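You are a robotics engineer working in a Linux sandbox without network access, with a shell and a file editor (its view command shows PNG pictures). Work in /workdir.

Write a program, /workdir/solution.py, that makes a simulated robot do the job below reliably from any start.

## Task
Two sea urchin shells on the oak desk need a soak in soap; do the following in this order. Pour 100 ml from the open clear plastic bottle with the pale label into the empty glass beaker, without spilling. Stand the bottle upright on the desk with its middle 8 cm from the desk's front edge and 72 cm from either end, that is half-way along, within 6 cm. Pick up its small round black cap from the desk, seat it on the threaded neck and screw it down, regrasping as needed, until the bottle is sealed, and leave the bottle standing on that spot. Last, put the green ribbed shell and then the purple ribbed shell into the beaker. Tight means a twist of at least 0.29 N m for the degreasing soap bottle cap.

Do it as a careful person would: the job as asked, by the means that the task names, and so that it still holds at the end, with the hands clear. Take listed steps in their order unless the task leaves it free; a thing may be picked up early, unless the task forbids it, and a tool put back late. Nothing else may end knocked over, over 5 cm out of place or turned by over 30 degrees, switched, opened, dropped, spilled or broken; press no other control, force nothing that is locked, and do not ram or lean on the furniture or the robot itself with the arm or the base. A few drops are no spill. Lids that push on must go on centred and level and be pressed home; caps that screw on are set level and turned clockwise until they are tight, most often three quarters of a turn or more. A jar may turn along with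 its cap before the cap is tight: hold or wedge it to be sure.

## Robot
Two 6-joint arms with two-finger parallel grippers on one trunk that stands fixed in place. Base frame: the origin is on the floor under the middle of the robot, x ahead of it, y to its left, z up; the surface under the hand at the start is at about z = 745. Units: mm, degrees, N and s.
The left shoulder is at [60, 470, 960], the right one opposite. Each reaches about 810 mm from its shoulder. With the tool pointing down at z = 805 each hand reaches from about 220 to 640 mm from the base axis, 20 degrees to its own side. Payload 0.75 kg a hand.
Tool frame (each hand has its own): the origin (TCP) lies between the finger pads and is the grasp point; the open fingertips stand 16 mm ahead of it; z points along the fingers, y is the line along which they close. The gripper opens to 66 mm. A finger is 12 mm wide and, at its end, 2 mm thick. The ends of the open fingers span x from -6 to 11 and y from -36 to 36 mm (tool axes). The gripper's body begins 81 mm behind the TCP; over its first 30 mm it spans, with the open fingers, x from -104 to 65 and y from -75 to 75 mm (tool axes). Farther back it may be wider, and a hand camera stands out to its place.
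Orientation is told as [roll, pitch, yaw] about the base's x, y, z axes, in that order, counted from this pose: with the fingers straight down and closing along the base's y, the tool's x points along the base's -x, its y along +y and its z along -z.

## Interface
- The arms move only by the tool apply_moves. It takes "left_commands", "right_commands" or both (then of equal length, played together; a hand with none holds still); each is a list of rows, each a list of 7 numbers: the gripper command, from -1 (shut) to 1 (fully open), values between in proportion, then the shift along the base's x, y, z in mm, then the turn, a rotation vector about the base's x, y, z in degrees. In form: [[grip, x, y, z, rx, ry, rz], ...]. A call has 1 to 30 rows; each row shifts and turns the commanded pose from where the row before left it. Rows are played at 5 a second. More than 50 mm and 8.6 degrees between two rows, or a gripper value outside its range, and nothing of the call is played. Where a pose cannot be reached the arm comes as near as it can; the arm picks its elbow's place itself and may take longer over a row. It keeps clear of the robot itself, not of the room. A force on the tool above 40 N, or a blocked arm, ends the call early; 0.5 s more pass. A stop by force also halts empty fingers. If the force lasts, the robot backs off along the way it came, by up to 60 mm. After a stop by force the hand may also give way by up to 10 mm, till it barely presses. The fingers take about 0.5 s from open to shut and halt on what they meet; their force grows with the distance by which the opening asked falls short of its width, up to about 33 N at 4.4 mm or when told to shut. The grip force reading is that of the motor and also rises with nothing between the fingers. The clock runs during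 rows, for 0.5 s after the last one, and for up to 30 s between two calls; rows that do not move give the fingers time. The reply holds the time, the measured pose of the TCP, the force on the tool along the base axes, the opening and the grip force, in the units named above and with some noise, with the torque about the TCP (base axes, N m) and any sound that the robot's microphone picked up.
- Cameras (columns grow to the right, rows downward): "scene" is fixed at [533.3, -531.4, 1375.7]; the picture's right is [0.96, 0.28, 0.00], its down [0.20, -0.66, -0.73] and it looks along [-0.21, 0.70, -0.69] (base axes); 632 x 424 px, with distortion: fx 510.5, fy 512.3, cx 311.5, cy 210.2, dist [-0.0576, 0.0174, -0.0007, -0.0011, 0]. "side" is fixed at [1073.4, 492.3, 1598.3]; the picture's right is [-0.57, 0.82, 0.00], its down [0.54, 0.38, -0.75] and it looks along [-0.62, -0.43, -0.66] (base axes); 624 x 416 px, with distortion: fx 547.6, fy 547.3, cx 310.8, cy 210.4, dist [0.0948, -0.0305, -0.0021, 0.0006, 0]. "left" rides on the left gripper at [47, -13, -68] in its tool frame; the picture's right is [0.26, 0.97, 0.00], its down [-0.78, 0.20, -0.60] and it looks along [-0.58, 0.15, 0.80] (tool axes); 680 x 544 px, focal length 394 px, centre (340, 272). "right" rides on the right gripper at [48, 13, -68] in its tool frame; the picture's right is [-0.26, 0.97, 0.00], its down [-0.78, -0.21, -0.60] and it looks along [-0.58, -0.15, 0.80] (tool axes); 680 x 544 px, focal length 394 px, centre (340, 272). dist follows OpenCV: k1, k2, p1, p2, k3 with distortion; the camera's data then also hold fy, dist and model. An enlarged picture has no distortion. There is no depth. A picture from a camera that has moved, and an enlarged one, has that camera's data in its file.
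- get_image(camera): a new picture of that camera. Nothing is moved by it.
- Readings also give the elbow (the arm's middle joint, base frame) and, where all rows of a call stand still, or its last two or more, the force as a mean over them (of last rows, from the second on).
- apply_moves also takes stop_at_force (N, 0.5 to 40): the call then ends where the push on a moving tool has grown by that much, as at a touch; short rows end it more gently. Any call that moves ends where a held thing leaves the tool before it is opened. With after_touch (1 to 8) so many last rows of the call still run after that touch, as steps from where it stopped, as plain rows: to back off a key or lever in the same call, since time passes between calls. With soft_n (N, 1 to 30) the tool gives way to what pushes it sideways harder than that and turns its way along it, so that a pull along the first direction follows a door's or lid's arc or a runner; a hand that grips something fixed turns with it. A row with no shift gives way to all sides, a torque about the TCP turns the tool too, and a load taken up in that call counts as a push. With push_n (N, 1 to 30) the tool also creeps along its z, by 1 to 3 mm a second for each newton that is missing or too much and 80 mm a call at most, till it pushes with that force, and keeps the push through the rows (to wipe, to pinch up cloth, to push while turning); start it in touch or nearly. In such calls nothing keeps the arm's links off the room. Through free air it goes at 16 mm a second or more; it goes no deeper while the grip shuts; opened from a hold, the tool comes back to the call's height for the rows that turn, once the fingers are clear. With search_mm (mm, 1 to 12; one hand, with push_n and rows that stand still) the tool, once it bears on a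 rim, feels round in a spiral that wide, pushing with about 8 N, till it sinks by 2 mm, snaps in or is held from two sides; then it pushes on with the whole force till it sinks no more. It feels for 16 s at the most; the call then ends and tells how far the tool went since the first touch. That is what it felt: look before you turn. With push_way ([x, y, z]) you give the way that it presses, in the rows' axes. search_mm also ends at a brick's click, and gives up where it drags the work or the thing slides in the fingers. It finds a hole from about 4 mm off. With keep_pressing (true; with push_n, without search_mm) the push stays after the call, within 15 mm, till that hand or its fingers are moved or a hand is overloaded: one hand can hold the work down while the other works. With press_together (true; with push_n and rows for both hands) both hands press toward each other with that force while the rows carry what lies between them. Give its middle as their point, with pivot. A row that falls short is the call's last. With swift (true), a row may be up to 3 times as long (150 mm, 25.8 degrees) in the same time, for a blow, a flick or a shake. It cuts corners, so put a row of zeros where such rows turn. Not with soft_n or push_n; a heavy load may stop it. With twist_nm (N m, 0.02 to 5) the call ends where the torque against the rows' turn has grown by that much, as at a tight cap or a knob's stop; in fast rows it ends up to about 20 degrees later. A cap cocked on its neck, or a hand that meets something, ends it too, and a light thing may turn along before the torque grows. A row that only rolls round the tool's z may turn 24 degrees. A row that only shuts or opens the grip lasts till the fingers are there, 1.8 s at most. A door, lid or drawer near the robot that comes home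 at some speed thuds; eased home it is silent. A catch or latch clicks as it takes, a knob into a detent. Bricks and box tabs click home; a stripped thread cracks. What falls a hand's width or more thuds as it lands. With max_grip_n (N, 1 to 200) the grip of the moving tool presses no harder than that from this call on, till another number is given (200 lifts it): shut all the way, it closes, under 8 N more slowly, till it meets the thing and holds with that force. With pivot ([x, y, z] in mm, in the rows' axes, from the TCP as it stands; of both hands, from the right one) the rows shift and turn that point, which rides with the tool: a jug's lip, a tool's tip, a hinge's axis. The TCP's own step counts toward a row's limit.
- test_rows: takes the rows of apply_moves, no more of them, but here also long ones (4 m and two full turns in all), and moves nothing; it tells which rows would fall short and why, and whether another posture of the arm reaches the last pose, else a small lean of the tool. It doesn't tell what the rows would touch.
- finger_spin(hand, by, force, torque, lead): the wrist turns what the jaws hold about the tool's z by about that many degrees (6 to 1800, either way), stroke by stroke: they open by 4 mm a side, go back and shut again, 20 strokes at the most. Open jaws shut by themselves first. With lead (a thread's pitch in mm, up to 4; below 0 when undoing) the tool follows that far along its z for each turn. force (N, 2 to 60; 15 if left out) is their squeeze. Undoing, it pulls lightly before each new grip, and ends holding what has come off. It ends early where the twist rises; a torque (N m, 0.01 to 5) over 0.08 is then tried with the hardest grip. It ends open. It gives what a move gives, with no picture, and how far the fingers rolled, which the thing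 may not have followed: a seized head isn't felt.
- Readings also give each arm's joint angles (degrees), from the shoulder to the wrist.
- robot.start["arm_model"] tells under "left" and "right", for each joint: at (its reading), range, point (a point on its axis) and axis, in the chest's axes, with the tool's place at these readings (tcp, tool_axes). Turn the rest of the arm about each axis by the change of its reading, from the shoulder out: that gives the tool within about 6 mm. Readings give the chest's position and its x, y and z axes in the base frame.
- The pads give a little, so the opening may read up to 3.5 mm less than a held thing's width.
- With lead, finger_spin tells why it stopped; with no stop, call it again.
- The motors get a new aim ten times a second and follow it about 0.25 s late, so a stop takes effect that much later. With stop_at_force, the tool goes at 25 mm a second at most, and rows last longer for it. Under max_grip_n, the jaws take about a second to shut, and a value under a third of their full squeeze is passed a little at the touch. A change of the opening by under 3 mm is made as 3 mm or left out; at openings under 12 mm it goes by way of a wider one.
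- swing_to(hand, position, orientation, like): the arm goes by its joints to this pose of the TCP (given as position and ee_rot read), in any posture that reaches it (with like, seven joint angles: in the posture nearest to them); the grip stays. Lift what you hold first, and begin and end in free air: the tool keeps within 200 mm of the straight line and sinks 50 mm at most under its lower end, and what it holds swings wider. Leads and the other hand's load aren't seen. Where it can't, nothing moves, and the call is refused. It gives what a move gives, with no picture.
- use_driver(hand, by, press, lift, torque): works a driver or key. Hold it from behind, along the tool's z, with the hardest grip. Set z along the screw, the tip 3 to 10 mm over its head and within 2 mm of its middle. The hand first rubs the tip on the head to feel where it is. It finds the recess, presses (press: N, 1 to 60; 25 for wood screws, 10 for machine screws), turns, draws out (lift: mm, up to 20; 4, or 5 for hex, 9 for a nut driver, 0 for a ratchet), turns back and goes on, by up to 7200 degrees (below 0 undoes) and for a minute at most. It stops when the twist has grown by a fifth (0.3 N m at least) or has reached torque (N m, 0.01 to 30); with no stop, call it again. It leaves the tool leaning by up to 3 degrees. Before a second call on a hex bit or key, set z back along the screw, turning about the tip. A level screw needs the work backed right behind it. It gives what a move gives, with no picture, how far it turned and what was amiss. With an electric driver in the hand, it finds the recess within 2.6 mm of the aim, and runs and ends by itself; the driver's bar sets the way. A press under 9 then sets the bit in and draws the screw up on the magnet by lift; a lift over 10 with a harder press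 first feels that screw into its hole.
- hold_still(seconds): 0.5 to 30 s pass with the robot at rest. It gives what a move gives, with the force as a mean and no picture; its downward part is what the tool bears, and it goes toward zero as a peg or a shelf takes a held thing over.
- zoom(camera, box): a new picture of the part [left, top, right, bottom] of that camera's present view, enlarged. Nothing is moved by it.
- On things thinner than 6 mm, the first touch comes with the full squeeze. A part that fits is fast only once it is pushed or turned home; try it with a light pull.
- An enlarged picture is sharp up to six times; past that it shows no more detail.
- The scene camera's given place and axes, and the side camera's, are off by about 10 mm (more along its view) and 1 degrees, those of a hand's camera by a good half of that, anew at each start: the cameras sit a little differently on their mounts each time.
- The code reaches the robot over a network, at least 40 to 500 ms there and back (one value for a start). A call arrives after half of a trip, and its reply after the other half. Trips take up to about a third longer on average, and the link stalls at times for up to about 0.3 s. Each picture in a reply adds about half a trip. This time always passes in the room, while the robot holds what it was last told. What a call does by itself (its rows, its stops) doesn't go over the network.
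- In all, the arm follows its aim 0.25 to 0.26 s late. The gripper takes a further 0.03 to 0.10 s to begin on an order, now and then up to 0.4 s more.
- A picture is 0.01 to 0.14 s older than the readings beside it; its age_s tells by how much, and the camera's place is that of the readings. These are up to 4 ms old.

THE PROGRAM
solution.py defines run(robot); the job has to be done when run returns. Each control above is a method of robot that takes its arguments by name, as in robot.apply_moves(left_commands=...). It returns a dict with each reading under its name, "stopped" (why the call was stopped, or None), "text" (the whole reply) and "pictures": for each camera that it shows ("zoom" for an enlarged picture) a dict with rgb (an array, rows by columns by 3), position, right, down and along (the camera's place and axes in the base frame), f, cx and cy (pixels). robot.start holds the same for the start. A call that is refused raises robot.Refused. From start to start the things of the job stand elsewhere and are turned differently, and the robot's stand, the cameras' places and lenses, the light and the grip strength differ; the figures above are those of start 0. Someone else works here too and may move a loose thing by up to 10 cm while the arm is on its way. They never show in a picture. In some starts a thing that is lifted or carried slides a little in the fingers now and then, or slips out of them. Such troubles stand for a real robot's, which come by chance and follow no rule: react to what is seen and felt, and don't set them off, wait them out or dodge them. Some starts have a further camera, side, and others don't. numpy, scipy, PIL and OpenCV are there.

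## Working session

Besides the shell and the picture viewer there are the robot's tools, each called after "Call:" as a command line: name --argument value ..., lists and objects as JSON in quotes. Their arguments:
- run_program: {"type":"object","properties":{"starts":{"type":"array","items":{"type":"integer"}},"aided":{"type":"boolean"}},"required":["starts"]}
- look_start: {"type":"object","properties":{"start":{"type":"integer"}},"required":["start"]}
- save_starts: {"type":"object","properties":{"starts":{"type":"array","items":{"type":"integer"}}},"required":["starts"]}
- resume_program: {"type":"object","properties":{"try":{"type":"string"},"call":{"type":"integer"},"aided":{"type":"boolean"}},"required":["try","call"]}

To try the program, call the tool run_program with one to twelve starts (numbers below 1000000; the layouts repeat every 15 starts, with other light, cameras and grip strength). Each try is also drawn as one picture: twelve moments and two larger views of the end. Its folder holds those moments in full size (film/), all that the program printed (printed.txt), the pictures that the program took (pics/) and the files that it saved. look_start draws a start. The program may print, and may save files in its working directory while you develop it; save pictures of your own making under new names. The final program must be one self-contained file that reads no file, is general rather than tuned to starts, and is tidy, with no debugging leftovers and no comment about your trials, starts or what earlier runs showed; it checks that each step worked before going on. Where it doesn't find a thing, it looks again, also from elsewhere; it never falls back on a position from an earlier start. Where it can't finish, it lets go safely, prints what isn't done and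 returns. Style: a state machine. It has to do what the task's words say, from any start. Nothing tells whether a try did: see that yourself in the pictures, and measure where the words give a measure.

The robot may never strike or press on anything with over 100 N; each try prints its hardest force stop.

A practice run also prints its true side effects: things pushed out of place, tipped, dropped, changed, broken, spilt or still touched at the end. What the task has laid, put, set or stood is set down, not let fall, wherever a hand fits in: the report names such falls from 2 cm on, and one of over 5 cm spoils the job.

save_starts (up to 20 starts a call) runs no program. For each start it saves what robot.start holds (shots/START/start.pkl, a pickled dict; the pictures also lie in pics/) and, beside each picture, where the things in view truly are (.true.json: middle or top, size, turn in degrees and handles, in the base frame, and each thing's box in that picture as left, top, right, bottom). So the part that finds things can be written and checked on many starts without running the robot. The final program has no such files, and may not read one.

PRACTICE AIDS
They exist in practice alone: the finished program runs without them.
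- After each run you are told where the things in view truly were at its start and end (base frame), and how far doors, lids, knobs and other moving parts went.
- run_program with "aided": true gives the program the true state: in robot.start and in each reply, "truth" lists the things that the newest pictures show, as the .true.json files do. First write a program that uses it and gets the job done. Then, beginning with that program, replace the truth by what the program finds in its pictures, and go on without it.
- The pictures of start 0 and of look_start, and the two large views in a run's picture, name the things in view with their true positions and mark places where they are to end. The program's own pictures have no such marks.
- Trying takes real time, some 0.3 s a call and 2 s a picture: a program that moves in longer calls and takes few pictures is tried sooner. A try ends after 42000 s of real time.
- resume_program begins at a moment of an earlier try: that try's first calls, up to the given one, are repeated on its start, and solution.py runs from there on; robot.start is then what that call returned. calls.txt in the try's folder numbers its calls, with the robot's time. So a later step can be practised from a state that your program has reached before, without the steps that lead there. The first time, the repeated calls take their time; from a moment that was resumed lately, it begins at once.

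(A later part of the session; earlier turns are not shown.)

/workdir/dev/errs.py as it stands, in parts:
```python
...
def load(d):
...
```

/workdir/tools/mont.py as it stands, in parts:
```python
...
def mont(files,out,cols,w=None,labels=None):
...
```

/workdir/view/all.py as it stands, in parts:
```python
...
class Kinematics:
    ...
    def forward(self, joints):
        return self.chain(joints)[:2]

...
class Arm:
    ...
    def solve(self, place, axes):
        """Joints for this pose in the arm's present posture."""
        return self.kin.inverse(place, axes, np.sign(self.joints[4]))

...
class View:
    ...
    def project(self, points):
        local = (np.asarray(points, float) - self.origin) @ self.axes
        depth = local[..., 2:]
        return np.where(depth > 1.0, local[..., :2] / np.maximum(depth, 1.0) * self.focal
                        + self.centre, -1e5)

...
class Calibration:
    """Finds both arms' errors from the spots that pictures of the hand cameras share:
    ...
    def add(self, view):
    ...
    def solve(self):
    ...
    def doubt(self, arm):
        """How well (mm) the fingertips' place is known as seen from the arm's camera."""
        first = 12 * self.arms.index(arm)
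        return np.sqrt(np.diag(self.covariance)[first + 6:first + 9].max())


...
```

```bash
cd /workdir; cat src/p20_arm.py src/p30_calib.py src/p40_rig.py; cat solution.py; cat dev/lib.py
```

```text
# ---------------------------------------------------------------------------
# Arms and cameras
# ---------------------------------------------------------------------------

class Setback(Exception):
    """A step did not work; the state machine decides how to go on."""


class Arm:
    """What is known of one arm: its readings, its calibration and its last order.

    The joints are soft and sticky, so each order leads the wanted angle by the joint's
    sag and friction. What that estimate misses is learnt from the readings."""

    SAG = np.array([0.0, 0.13, 0.075, 0.4, 0.3, 0.0])           # degrees per N m
    STICK = np.array([0.10, 0.45, 0.38, 0.13, 0.18, 0.14])      # degrees
    STICK_PER_LOAD = np.array([0.0, 0.055, 0.0, 0.0, 0.0, 0.0])

    def __init__(self, name, start):
        self.name = name
        self.side = 1.0 if name == "left" else -1.0
        self.kin = Kinematics(start["arm_model"][name], np.array(start["chest position"]))
        self.zero = np.zeros(6)             # true joint angles less the readings
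        self.mount = np.zeros(6)            # the camera's true shift and turn, tool axes
        self.grip = 1.0
        self.load = None                    # balls of what the hand holds, tool axes
        self.way = np.ones(6)               # which way each joint last moved
        self.extra_lead = np.zeros((2, 6))  # learnt, for moving down and up
        self.read(start)
        self.resync()

    def read(self, reply):
        self.read_place = np.array(reply[self.name + "_position"], float)
        self.width = reply[self.name + "_width"]
        self.force = np.array(reply.get(self.name + "_mean force", reply[self.name + "_force"]))
        self.moment = np.array(reply[self.name + "_moment"])
        motor = self.kin.from_reading(reply[self.name + "_joint angles"])
        places = self.kin.forward(motor + np.vstack([np.zeros(6), 0.1 * np.eye(6)]))[0]
        slopes = (places[1:] - places[0]).T / 0.1
        self.motor = motor + np.linalg.pinv(slopes) @ (self.read_place - places[0])

    def resync(self):
        """Takes up the order anew after the robot has changed it by itself."""
        self.order = self.motor - self.SAG * self.kin.weight_torques(self.motor)

    @property
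    def joints(self):
        return self.motor + self.zero

    @property
    def pose(self):
        return self.kin.forward(self.joints)

    def solve(self, place, axes):
        """Joints for this pose in the arm's present posture."""
        return self.kin.inverse(place, axes, np.sign(self.joints[4]))

    def lead(self, motor, way):
        weight = self.kin.weight_torques(motor)
        stick = self.STICK + self.STICK_PER_LOAD * np.abs(weight)
        return way * stick - self.SAG * weight + np.where(way > 0, *self.extra_lead[::-1])

    def orders_along(self, path):
        """The orders that make the joints follow a path of true angles."""
        orders, last = [], self.motor
        for motor in np.asarray(path) - self.zero:
            moves = np.abs(motor - last) > 0.03
            self.way = np.where(moves, np.sign(motor - last), self.way)
            last = np.where(moves, motor, last)
            orders.append(motor + self.lead(motor, self.way))
        return np.array(orders)

    def learn(self):
        """Called at rest in free air: keeps what the last lead lacked."""
        missed = self.order - self.motor - self.lead(self.motor, self.way)
        self.extra_lead[(self.way > 0).astype(int), np.arange(6)] += 0.8 * missed

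    def rows(self, orders):
        """Rows of apply_moves that lead from the last order through these."""
        places, axes = self.kin.forward(np.vstack([self.order, orders]))
        turns = to_rotvec(axes[1:] @ flipped(axes[:-1]))
        grips = np.full((len(orders), 1), self.grip)
        return np.hstack([grips, np.diff(places, axis=0), turns]).tolist()

    def true_camera(self, motor, origin, axes, errors=None):
        """Where the hand's camera truly is, given its place as read (also for stacks)."""
        zero, mount = (self.zero, self.mount) if errors is None else (errors[:6], errors[6:])
        read_place, read_axes = self.kin.forward(motor)
        place, tool = self.kin.forward(motor + zero)
        offset = np.einsum("...ji,...j->...i", read_axes, origin - read_place) + mount[:3]
        return (place + np.einsum("...ij,...j->...i", tool, offset),
                tool @ from_rotvec(mount[3:]) @ flipped(read_axes) @ axes)


class View:
    """One picture with its pinhole camera."""

    def __init__(self, picture, arm=None):
        self.rgb = np.ascontiguousarray(picture["rgb"])
        self.focal = np.array([picture["f"], picture.get("fy", picture["f"])], float)
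        self.centre = np.array([picture["cx"], picture["cy"]]) - 0.5
        if np.any(picture.get("dist", 0.0)):
            matrix = np.vstack([np.column_stack([np.diag(self.focal), self.centre]), UP])
            self.rgb = cv2.undistort(self.rgb, matrix, np.array(picture["dist"], float))
        axes = np.column_stack([picture["right"], picture["down"], picture["along"]])
        self.read_origin = np.array(picture["position"], float)
        self.read_axes = Rotation.from_matrix(axes).as_matrix()
        self.arm = arm
        if arm:
            self.motor, self.width = arm.motor, arm.width
        self.place()

    def place(self):
        """Sets the camera's pose from the arm's present calibration."""
        self.origin, self.axes = self.read_origin, self.read_axes
        if self.arm:
            self.origin, self.axes = self.arm.true_camera(self.motor, self.origin, self.axes)

    def project(self, points):
        local = (np.asarray(points, float) - self.origin) @ self.axes
        depth = local[..., 2:]
        return np.where(depth > 1.0, local[..., :2] / np.maximum(depth, 1.0) * self.focal
                        + self.centre, -1e5)

    def local_rays(self, pixels):
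        flat = (np.asarray(pixels, float) - self.centre) / self.focal
        return unit(np.concatenate([flat, np.ones_like(flat[..., :1])], axis=-1))


# ---------------------------------------------------------------------------
# Self-calibration
# ---------------------------------------------------------------------------

# How far off things may be: six joint zeros, then the camera's shift and turn.
ERROR_SPREAD = np.array([0.5, 0.4, 0.5, 2.0, 2.0, 5.0, 7.0, 7.0, 8.0, 0.6, 0.6, 0.6])


def features(view):
    grey = cv2.createCLAHE(2.0, (6, 6)).apply(cv2.cvtColor(view.rgb, cv2.COLOR_RGB2GRAY))
    sift = cv2.SIFT_create(2500, contrastThreshold=0.015, enable_precise_upscale=True)
    points, looks = sift.detectAndCompute(grey, None)
    if len(points) < 2:
        return np.zeros((2, 2)), np.zeros((2, 128), np.float32)
    return np.array([p.pt for p in points]), np.sqrt(looks / looks.sum(axis=1, keepdims=True))


def matched_rays(one, other, found_one, found_other, most=40):
    """Camera rays of the spots that two views share, or None if there are too few."""
    likeness = found_one[1] @ found_other[1].T
    index = np.arange(len(likeness))
    best = likeness.argmax(axis=1)
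    mutual = likeness.argmax(axis=0)[best] == index
    first = likeness[index, best]
    likeness[index, best] = -1.0
    good = mutual & (1.0 - first < 0.64 * (1.0 - likeness.max(axis=1)))
    pixels_a, pixels_b = found_one[0][good], found_other[0][best[good]]
    rays_a, rays_b = one.local_rays(pixels_a), other.local_rays(pixels_b)
    skew = np.cross(rays_a @ one.axes.T, rays_b @ other.axes.T) @ unit(other.origin - one.origin)
    on_fingers = np.linalg.norm(pixels_a - pixels_b, axis=1) < 4.0
    keep = (np.abs(skew) < 0.2) & ~on_fingers
    rays_a, rays_b, pixels_a = rays_a[keep], rays_b[keep], pixels_a[keep]
    if len(rays_a) < 12:
        return None
    _, fits = cv2.findEssentialMat(rays_a[:, :2] / rays_a[:, 2:], rays_b[:, :2] / rays_b[:, 2:],
                                   np.eye(3), cv2.USAC_MAGSAC, 0.999, 1.5 / one.focal[0])
    if fits is None or fits.sum() < 12:
        return None
    # Spread the chosen matches over the picture: one from each cell first.
    fits = np.flatnonzero(fits)
    cells = (pixels_a[fits] // 50) @ [1, 100]
    rank = np.array([np.sum(cells[:k] == cells[k]) for k in range(len(cells))])
    chosen = fits[np.argsort(rank, kind="stable")[:most]]
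    return rays_a[chosen], rays_b[chosen]


class Calibration:
    """Finds both arms' errors from the spots that pictures of the hand cameras share:
    with the right errors, the two rays to each spot meet."""

    def __init__(self, arms):
        self.arms = arms
        self.views, self.found, self.pairs = [], [], []
        self.covariance = np.diag(np.tile(ERROR_SPREAD, 2) ** 2)

    def add(self, view):
        found = features(view)
        for k, other in enumerate(self.views):
            if np.linalg.norm(other.origin - view.origin) > 20.0:
                rays = matched_rays(other, view, self.found[k], found)
                if rays:
                    self.pairs.append((np.full(len(rays[0]), k),
                                       np.full(len(rays[0]), len(self.views)), *rays))
        self.views.append(view)
        self.found.append(found)

    def solve(self):
        if not self.pairs:
            return
        first, second, rays_a, rays_b = map(np.concatenate, zip(*self.pairs))
        motor = np.array([v.motor for v in self.views])
        read_origin = np.array([v.read_origin for v in self.views])
        read_axes = np.array([v.read_axes for v in self.views])
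        spread = np.tile(ERROR_SPREAD, 2)

        def misses(scaled):
            origin, axes = read_origin.copy(), read_axes.copy()
            for arm, errors in zip(self.arms, (scaled * spread).reshape(2, -1)):
                own = np.array([v.arm is arm for v in self.views])
                origin[own], axes[own] = arm.true_camera(motor[own], origin[own], axes[own], errors)
            a = np.einsum("nij,nj->ni", axes[first], rays_a)
            b = np.einsum("nij,nj->ni", axes[second], rays_b)
            base = unit(origin[second] - origin[first])
            off_a, off_b = np.cross(base, a), np.cross(base, b)
            slope = np.sqrt(np.sum(off_a ** 2 + off_b ** 2, axis=1))
            return np.degrees(np.sum(off_a * b, axis=1) / np.maximum(slope, 0.1))

        scaled = np.zeros(len(spread))
        for reach in np.r_[np.geomspace(4.0, 0.1, 12), [0.1] * 4]:
            miss = misses(scaled)
            slopes = np.column_stack([(misses(scaled + step) - miss) / 1e-3
                                      for step in 1e-3 * np.eye(len(spread))])
            weight = 1.0 / (4.0 * (reach ** 2 + miss ** 2))
            normal = slopes.T @ (slopes * weight[:, None]) + np.eye(len(spread))
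            scaled -= np.linalg.solve(normal, slopes.T @ (weight * miss) + scaled)
        self.covariance = np.linalg.inv(normal) * np.outer(spread, spread)
        self.agreement = np.mean(np.abs(miss) < 0.25)
        for arm, errors in zip(self.arms, (scaled * spread).reshape(2, -1)):
            arm.zero, arm.mount = errors[:6], errors[6:]
        for view in self.views:
            view.place()

    def doubt(self, arm):
        """How well (mm) the fingertips' place is known as seen from the arm's camera."""
        first = 12 * self.arms.index(arm)
        return np.sqrt(np.diag(self.covariance)[first + 6:first + 9].max())


# ---------------------------------------------------------------------------
# Moving and looking
# ---------------------------------------------------------------------------

class Rig:
    """The robot's controls in terms of true joint angles and true camera poses."""

    def __init__(self, robot):
        self.robot = robot
        self.arms = [Arm(name, robot.start) for name in ("left", "right")]
        self.reply = robot.start

    def other(self, arm):
        return self.arms[1 - self.arms.index(arm)]

    def call(self, control, **arguments):
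        try:
            self.reply = getattr(self.robot, control)(**arguments)
        except self.robot.Refused as refusal:
            raise Setback(f"{control} was refused: {refusal}") from None
        for arm in self.arms:
            arm.read(self.reply)
        return self.reply

    def send(self, arm, orders, rest=0, **options):
        """Plays orders, then rest rows at the last one. Returns why it stopped, if it did."""
        orders = np.vstack([orders, np.tile(orders[-1], (rest, 1))])
        for first in range(0, len(orders), 30):
            part = orders[first:first + 30]
            reply = self.call("apply_moves", **{arm.name + "_commands": arm.rows(part)}, **options)
            arm.order = part[-1]
            if reply["stopped"]:
                arm.resync()
                return reply["stopped"]
        return None

    def follow(self, arm, path, speed=30.0, rest=1, **options):
        """Moves through the joint angles of path, at up to speed mm a row."""
        path = np.vstack([arm.joints, path])
        fine = np.vstack([np.linspace(a, b, 8, endpoint=False) for a, b in zip(path, path[1:])]
                         + [path[-1:]])
        travel = np.linalg.norm(np.diff(arm.kin.forward(fine)[0], axis=0), axis=1)
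        swing = np.abs(np.diff(fine, axis=0))
        swing = np.maximum(swing.max(axis=1), to_turned(arm.kin.forward(fine)[1]))
        along = np.r_[0.0, np.cumsum(np.maximum(travel, 4.5 * swing) + 1e-6)]
        count = int(np.ceil(along[-1] / speed + 1.0))
        pace = np.minimum(np.minimum(np.arange(count) + 1, count - np.arange(count)), 2)
        stations = np.cumsum(pace) / pace.sum() * along[-1]
        steps = np.column_stack([np.interp(stations, along, column) for column in fine.T])
        stopped = self.send(arm, arm.orders_along(steps), rest, **options)
        if stopped and not options:
            raise Setback(f"the {arm.name} arm was stopped: {stopped}")
        return stopped

    def settle(self, arm, joints, within=0.8):
        """Corrects the arm, in free air, until its tool is within so many mm of the aim."""
        place, axes = arm.kin.forward(joints)
        for _ in range(6):
            arm.learn()
            now_place, now_axes = arm.pose
            if (np.linalg.norm(now_place - place) < within
                    and np.linalg.norm(to_rotvec(now_axes @ axes.T)) < 0.6 * within):
                return
            self.send(arm, arm.orders_along([joints]), rest=3)

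    def swing(self, arm, joints):
        """Goes by the joints, which also lets the wrist change its posture."""
        order = arm.orders_along([joints])[0]
        place, axes = arm.kin.forward(order)
        angles = Rotation.from_matrix(axes @ TOOL_DOWN).as_euler("xyz", degrees=True)
        reply = self.call("swing_to", hand=arm.name, position=place.tolist(),
                          orientation=angles.tolist(), like=arm.kin.to_reading(order))
        arm.order = order
        if reply["stopped"] or np.abs(arm.joints - joints).max() > 15.0:
            arm.resync()
            raise Setback(f"the {arm.name} arm did not get through: {reply['stopped']}")

    def pause(self, seconds):
        self.call("hold_still", seconds=seconds)

    def set_grip(self, arm, opening, force=200.0):
        """Opens the fingers to so many mm; 0 shuts them on what they meet."""
        arm.grip = float(np.clip(opening / 33.0 - 1.0, -1.0, 1.0))
        self.send(arm, arm.order[None], rest=6 if opening == 0 else 3, max_grip_n=force)

    def look(self, arm):
        return View(self.robot.get_image(camera=arm.name)["pictures"][arm.name], arm)

    def zoom(self, view, points):
        """An enlarged picture of these points, from the hand camera that took view."""
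        pixels = view.project(points)
        size = view.rgb.shape[1::-1]
        half = np.maximum(np.ptp(pixels, axis=0) / 2.0 + 4.0, np.array(size) / 12.0)
        middle = (pixels.min(axis=0) + pixels.max(axis=0)) / 2.0
        box = np.clip([middle - half, middle + half], 0, size)
        if np.any(box[1] - box[0] < 30.0):
            return view
        reply = self.robot.zoom(camera=view.arm.name, box=box.astype(int).ravel().tolist())
        return View(reply["pictures"]["zoom"], view.arm)


def to_turned(axes):
    """Angles between the successive orientations of a stack."""
    return np.linalg.norm(to_rotvec(axes[1:] @ flipped(axes[:-1])), axis=1)

import sys; sys.path.insert(0,'/workdir/dev')
from lib import *
POSES=[(330,300,1090,-30,105),(330,120,1080,20,100),(450,180,1000,100,95),(350,420,1100,45,80),(300,200,1000,0,60),(330,30,980,-30,80),(380,260,990,-85,55),(400,100,1040,-90,95),(470,170,1000,-170,90),(420,250,980,-20,100)]
def run(robot):
    rig=Rig(robot);L,R=rig.arms;V=[]
    def J(a,x,y,z,az,dip,roll=0,bend=1): return a.kin.inverse(np.array([x,y,z],float),tool_axes(az,dip,roll),bend)
    def park(a): rig.swing(a,J(a,330,a.side*480,1100,0,90))
    park(R);park(L)
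    for a in rig.arms:
        for x,y,z,az,dip in POSES:
            q=J(a,x,a.side*y,z,a.side*az,dip)
            rig.follow(a,[q],speed=35,rest=4); a.learn()
            V.append(rig.look(a))
        park(a)
    pickle.dump((rig.arms,V),open('log.pkl','wb'))
import glob,pickle,sys,os
exec(compile(''.join(open(f).read() for f in sorted(glob.glob('/workdir/src/p*.py'))),'/workdir/view/all.py','exec'))
open('/workdir/view/all.py','w').write(''.join(open(f).read() for f in sorted(glob.glob('/workdir/src/p*.py'))))
np.set_printoptions(suppress=True,linewidth=200,precision=2)
```

```bash
cd /workdir; cat tools/mont.py tools/summ.py; cat > dev/cal_all.py <<'E'
from lib import *
import time
for s in range(12):
    arms,V=pickle.load(open(f'/workdir/runs/006_start{s}/log.pkl','rb'))
    t=time.time()
    cal=Calibration(arms)
    for v in V: cal.add(v)
    cal.solve()
    print(s,'t %.1f'%(time.time()-t),'agree %.2f'%cal.agreement,'doubt',[round(cal.doubt(a),2) for a in arms],len(cal.pairs))
    for a in arms: print('   ',a.zero,a.mount)
    pickle.dump((arms,V,cal.pairs,cal.covariance),open(f'/workdir/runs/006_start{s}/cal.pkl','wb'))
E
cd dev; python cal_all.py
```

```text
import sys,cv2,numpy as np
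def mont(files,out,cols,w=None,labels=None):
    ims=[cv2.imread(f) if isinstance(f,str) else f for f in files]
    if w: ims=[cv2.resize(i,(w,int(i.shape[0]*w/i.shape[1])),interpolation=cv2.INTER_AREA if w<i.shape[1] else cv2.INTER_CUBIC) for i in ims]
    H=max(i.shape[0] for i in ims);W=max(i.shape[1] for i in ims)
    rows=(len(ims)+cols-1)//cols
    M=np.zeros((rows*H,cols*W,3),np.uint8)
    for k,i in enumerate(ims):
        r,c=divmod(k,cols);M[r*H:r*H+i.shape[0],c*W:c*W+i.shape[1]]=i
        lab=labels[k] if labels else (files[k][-32:] if isinstance(files[k],str) else str(k))
        cv2.putText(M,lab,(c*W+3,r*H+14),0,0.45,(0,255,255),1)
    cv2.imwrite(out,M)
if __name__=='__main__':
    mont(sys.argv[4:],sys.argv[1],int(sys.argv[2]),int(sys.argv[3]) or None)
import pickle,json,glob,sys,numpy as np
for s in sorted(int(x.split('/')[1]) for x in glob.glob('shots/*')):
    st=pickle.load(open(f'shots/{s}/start.pkl','rb'))
    th={}
    for f in glob.glob(f'shots/{s}/pics/*.true.json'):
        for t in json.load(open(f))['things']:
            th[(t['name'],tuple(t.get('centre',t.get('top'))))]=t
    print('== start',s,list(st['pictures']),'L',st['left_position'],'R',st['right_position'],'chest',st['chest position'], 'scene',st['pictures']['scene']['position'],st['pictures']['scene']['rgb'].shape, st['arm_model']['left']['point'][1])
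    for k,t in sorted(th.items()):
        print('   ',k[0],k[1],t.get('size',t),t.get('yaw'))
0 t 6.6 agree 0.93 doubt [np.float64(1.21), np.float64(0.96)] 60
    [-0.03  0.06  0.01 -0.01 -0.64  1.8 ] [-10.88   3.92  11.64   0.16   0.49   0.02]
    [ 0.27  0.16 -0.41 -0.82 -0.1  -6.59] [-2.72  4.66 -7.27  0.44  0.03 -0.13]
1 t 4.8 agree 0.90 doubt [np.float64(1.29), np.float64(2.17)] 34
    [ 0.77 -0.15  0.28 -1.45  2.27  4.78] [-2.14  3.04  6.78 -0.43 -0.39  0.06]
    [-0.21 -0.13 -0.25  1.88  1.22  2.69] [ 0.86  1.27 -2.67  0.25 -0.62  0.03]
2 t 6.6 agree 0.94 doubt [np.float64(1.4), np.float64(0.84)] 60
    [-0.89  0.25  0.42  1.74  0.17 -4.65] [-0.47 -0.07  8.28 -0.35 -0.29 -0.07]
    [ 0.23  0.4  -0.02 -2.24  3.48 -2.56] [ 3.73 -5.19 -6.73 -0.27  0.7   0.  ]
3 t 6.8 agree 0.84 doubt [np.float64(0.94), np.float64(1.53)] 50
    [ 1.2  -0.06 -0.19 -2.95  1.35  1.02] [ 4.1   0.03 -4.21 -0.11 -0.08  0.01]
    [-0.31 -0.23  0.32  1.36 -0.81 -3.88] [-4.69 -5.36  0.29 -0.2  -0.7  -0.03]
4 t 6.3 agree 0.89 doubt [np.float64(0.81), np.float64(0.92)] 59
    [ 1.19 -0.12  0.06 -2.26  3.27 -0.27] [ 2.74 -1.74  5.78 -0.45 -0.31  0.  ]
    [ 0.59 -0.27  0.26 -1.04  2.19 -2.54] [-3.49 -7.15 -5.25 -0.18 -0.56  0.  ]
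5 t 5.2 agree 0.90 doubt [np.float64(0.64), np.float64(1.97)] 47
    [ 0.54 -0.06 -0.05 -1.1   3.53 -1.78] [ 5.76  3.89 -0.44 -0.15  0.18 -0.06]
    [-0.03 -0.08  0.16  0.84  1.35  1.74] [-5.28 -2.2   5.92 -0.03  0.28  0.03]
6 t 6.2 agree 0.94 doubt [np.float64(1.07), np.float64(0.84)] 73
    [-0.79  0.19 -0.03  2.05  1.52 -1.2 ] [ 1.86  4.51 -7.74 -0.57 -0.24 -0.05]
    [ 0.66  0.22  0.14 -2.74  1.57  3.41] [-1.08  1.61 -0.87 -0.01  0.1   0.03]
7 t 4.4 agree 0.90 doubt [np.float64(1.12), np.float64(1.6)] 43
    [-0.35  0.03 -0.16  0.45  0.49  2.61] [ 5.64 -2.57 -5.31  0.12 -0.17  0.04]
    [-0.9  -0.22  0.07  2.43  0.86  1.45] [-3.56  2.91 -6.15  0.11  0.22 -0.  ]
8 t 6.4 agree 0.87 doubt [np.float64(0.78), np.float64(1.28)] 45
    [-0.54 -0.19 -0.16  1.78 -0.1   2.3 ] [-11.99   5.7   10.7   -0.29   0.33   0.02]
    [-0.85 -0.24 -0.35  2.92  0.35 -5.33] [ 2.97  1.58 -9.43 -0.7  -0.59 -0.08]
9 t 5.7 agree 0.91 doubt [np.float64(1.29), np.float64(1.3)] 42
    [ 0.2  -0.1   0.09 -3.26 -2.04  0.14] [ 0.06 -1.69  3.69  0.58 -0.25  0.01]
    [-0.45 -0.01  0.04 -0.05  1.09  0.22] [ 1.24  6.27  1.81  0.51  0.68 -0.03]
10 t 4.2 agree 0.87 doubt [np.float64(0.68), np.float64(2.61)] 45
    [-0.66 -0.07 -0.35  1.1  -0.83 -2.79] [-2.2   4.17  5.75  0.11  0.1  -0.06]
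    [-0.95 -0.22 -0.07  2.18  0.57 -3.12] [-5.65 -0.35 -1.13  0.31  0.69 -0.05]
11 t 6.7 agree 0.93 doubt [np.float64(0.9), np.float64(0.82)] 83
    [-1.69  0.04  0.08  2.75 -2.14 -2.56] [-8.51 -0.8  12.07  0.29  0.73 -0.02]
    [-1.33  0.09  0.05  1.99  1.25 -2.96] [-9.87  4.81  1.83 -0.23  0.14 -0.09]
```

```bash
cd /workdir; ls shots/1 shots/1/pics; python -c "
import json
d=json.load(open('shots/1/pics/000_scene.true.json'))
print(json.dumps(d)[:3000])"
```

```text
shots/1:
pics
start.pkl

shots/1/pics:
000_left.json
000_left.png
000_left.true.json
000_right.json
000_right.png
000_right.true.json
000_scene.json
000_scene.png
000_scene.true.json
000_side.json
000_side.png
000_side.true.json
{"time_s": 0.0, "things": [{"name": "degreasing soap bottle", "centre": [397.0, 89.0, 824.0], "size": [60.0, 60.0, 158.0], "yaw": 49.0, "tilt": 0, "foot_top_z": [745.0, 903.0], "box": [317, 210, 357, 299]}, {"name": "lab beaker", "centre": [510.0, 349.0, 792.0], "size": [75.0, 71.0, 95.0], "yaw": -56.0, "tilt": 0, "foot_top_z": [745.0, 840.0], "box": [398, 145, 441, 206]}, {"name": "desk top", "top": [640.0, 210.0, 745.0], "size": [1400.0, 640.0], "yaw": -90.0}, {"name": "sea urchin shell", "centre": [506.0, -53.0, 757.0], "size": [41.0, 41.0, 24.0], "yaw": -96.0, "tilt": 0, "foot_top_z": [745.0, 768.0], "box": [378, 358, 408, 386]}, {"name": "sea urchin shell", "centre": [555.0, 114.0, 757.0], "size": [43.0, 43.0, 25.0], "yaw": 70.0, "tilt": 0, "foot_top_z": [745.0, 770.0], "box": [420, 275, 447, 298]}, {"name": "degreasing soap bottle cap", "centre": [380.0, 320.0, 753.0], "size": [34.0, 34.0, 16.0], "yaw": -90.0, "tilt": 0, "foot_top_z": [745.0, 761.0], "box": [339, 183, 357, 200]}, {"name": "folded invoice", "centre": [435.0, 505.0, 745.0], "corners": [[549.0, 476.0, 745.0],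 [380.0, 609.0, 745.0], [321.0, 534.0, 745.0], [490.0, 401.0, 745.0]], "top_z": 746.0, "own_corners": [[321.0, 534.0, 745.0], [490.0, 401.0, 745.0], [549.0, 476.0, 745.0], [380.0, 609.0, 745.0]], "lies_open": 1.0, "box": [338, 118, 413, 173]}, {"name": "leaflet", "centre": [510.0, 585.0, 745.0], "corners": [[614.0, 553.0, 745.0], [461.0, 682.0, 745.0], [406.0, 617.0, 745.0], [559.0, 488.0, 745.0]], "top_z": 746.0, "own_corners": [[406.0, 617.0, 745.0], [559.0, 488.0, 745.0], [614.0, 553.0, 745.0], [461.0, 682.0, 745.0]], "lies_open": 1.0, "box": [379, 107, 466, 157]}, {"name": "earbud case lid", "centre": [389.0, 700.0, 765.0], "handles": [[356.0, 693.0, 765.0]], "moves": "turns", "axis": [-0.21, 0.98, 0.0], "pivot": [421.0, 707.0, 762.0], "now": -0.0, "shut_open": [0.0, 110.0], "box": [362, 85, 391, 101]}]}
```

```bash
cd /workdir/dev; cat > t_show.py <<'E'
from lib import *
sys.path.insert(0,'/workdir/tools'); from mont import mont
s=int(sys.argv[1])
arms,V,*_=pickle.load(open(f'/workdir/runs/006_start{s}/cal.pkl','rb'))
mont([v.rgb[...,::-1] for v in V],'/workdir/view/a.png',5,400)
E
python t_show.py 1
```

```text
(no output)
```

View /workdir/view/a.png

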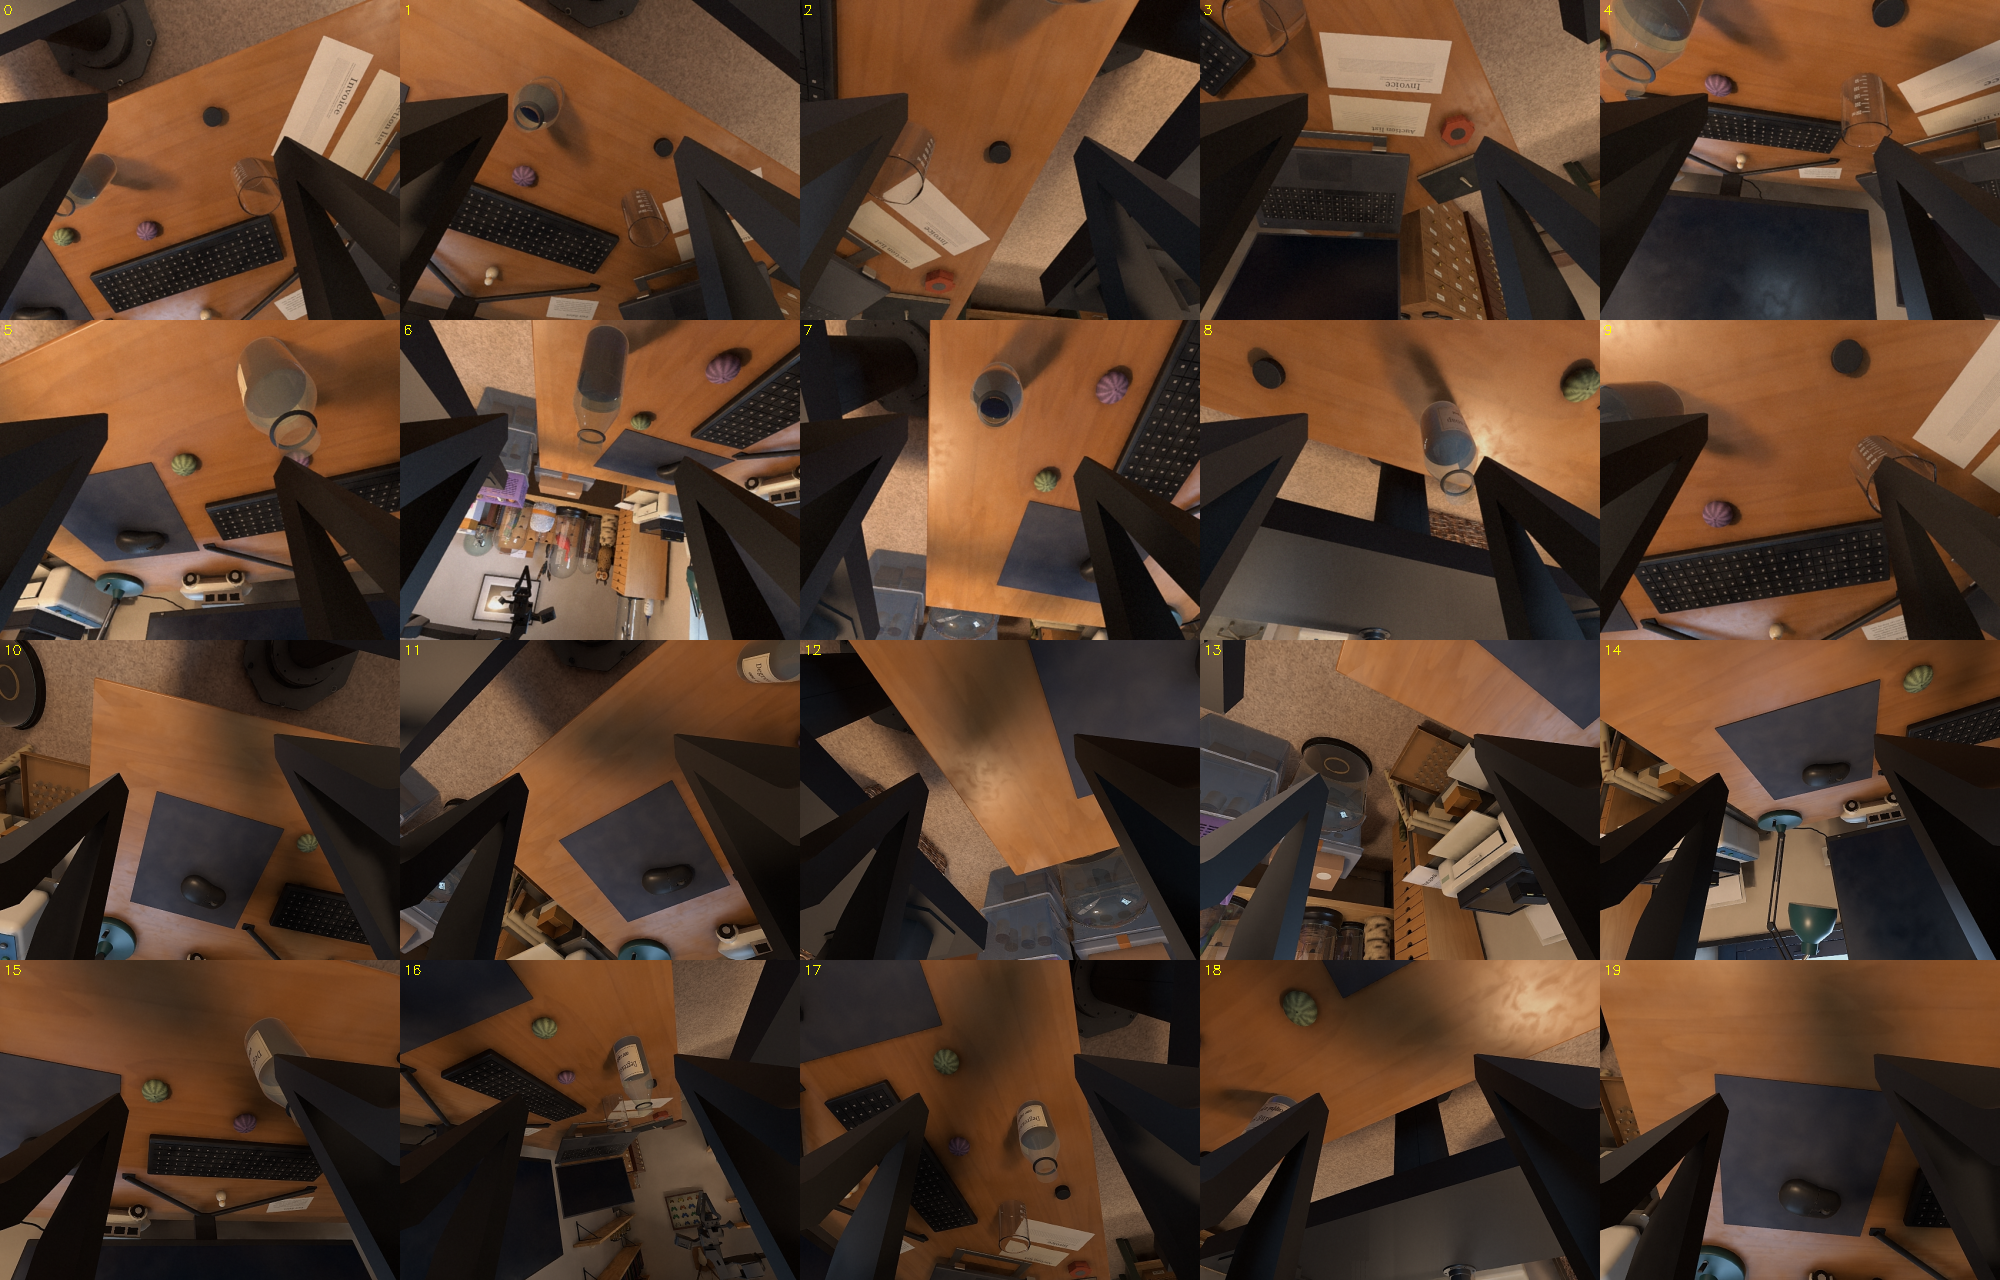

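```bash
cd /workdir/dev; cat > ../src/p50_sight.py <<'E'


# ---------------------------------------------------------------------------
# Finding things
# ---------------------------------------------------------------------------

# Cross-sections of a finger of the open gripper: z, x from and to, y from and to.
FINGER = [(16, -2, 8, 33, 35), (0, -9, 11, 33, 42), (-30, -21, 17, 36, 54),
          (-50, -28, 26, 38, 60), (-66, -21, 19, 38, 60)]


def unhidden(view):
    """Mask of the pixels that the hand's own fingers do not hide."""
    mask = np.ones(view.rgb.shape[:2], np.uint8)
    if view.arm:
        place, axes = view.arm.kin.forward(view.motor + view.arm.zero)
        corners = np.array([(x, y + view.width / 2.0 - 33.0, z) for z, x0, x1, y0, y1 in FINGER
                            for x in (x0 - 2, x1 + 2) for y in (y0 - 2, y1 + 2)])
        for side in (1, -1):
            local = (place + (corners * [1, side, 1] + [0, 0, 2]) @ axes.T - view.origin) @ view.axes
            pixels = local[:, :2] / np.maximum(local[:, 2:], 5.0) * view.focal + view.centre
            cv2.fillConvexPoly(mask, cv2.convexHull(pixels.astype(np.int32)), 0)
    return mask > 0


def tones(view):
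    """Log brightness, log red/green and log blue/green; NaN behind the fingers."""
    logs = np.log(cv2.GaussianBlur(view.rgb.astype(np.float32), (0, 0), 0.7) + 8.0)
    red, green, blue = np.moveaxis(logs, -1, 0)
    result = np.dstack([0.4 * red + 0.45 * green + 0.15 * blue, red - green, blue - green])
    result[~unhidden(view)] = np.nan
    return result


class Sheet:
    """A level grid over part of the room, on to which pictures are laid."""

    def __init__(self, low, high, step):
        self.low, self.step = np.array(low, float), step
        self.size = ((np.array(high) - self.low) / step).astype(int)

    def places(self, z):
        cols, rows = np.meshgrid(np.arange(self.size[0]), np.arange(self.size[1]))
        return np.dstack([self.low + self.step * np.dstack([cols, rows]), np.full(cols.shape, z)])

    def lay(self, view, image, z, farthest=700.0):
        """What image shows of the plane at height z; NaN where it shows nothing."""
        places = self.places(z)
        pixels = view.project(places).astype(np.float32)
        pixels[np.linalg.norm(places - view.origin, axis=-1) > farthest] = -1e4
        return cv2.remap(image, pixels, None, cv2.INTER_LINEAR, borderValue=(np.nan,) * 4)
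E
cat > t_map.py <<'E'
from lib import *
sys.path.insert(0,'/workdir/tools'); from mont import mont
import warnings; warnings.simplefilter('ignore')
out=[]
for s in map(int,sys.argv[1:]):
    arms,V,*_=pickle.load(open(f'/workdir/runs/006_start{s}/cal.pkl','rb'))
    sh=Sheet((-200,-900),(1300,1100),4)
    L=[];
    for v in V:
        im=v.rgb.astype(np.float32); im[~unhidden(v)]=np.nan
        L.append(sh.lay(v,im,745,1100))
    L=np.array(L)
    out.append(np.nan_to_num(np.nanmedian(L,axis=0)).astype(np.uint8)[::-1,:,::-1])
mont(out,'/workdir/view/a.png',4,500)
im=[]
for v in V[:20:5]:
    a=v.rgb[...,::-1].copy(); a[~unhidden(v)]+=np.uint8([0,60,0]); im.append(a)
mont(im,'/workdir/view/b.png',4,400)
E
time python t_map.py 0 1 2 3 6 9 10 11
```

```text
real	0m6.918s
user	0m6.579s
sys	0m0.743s
```

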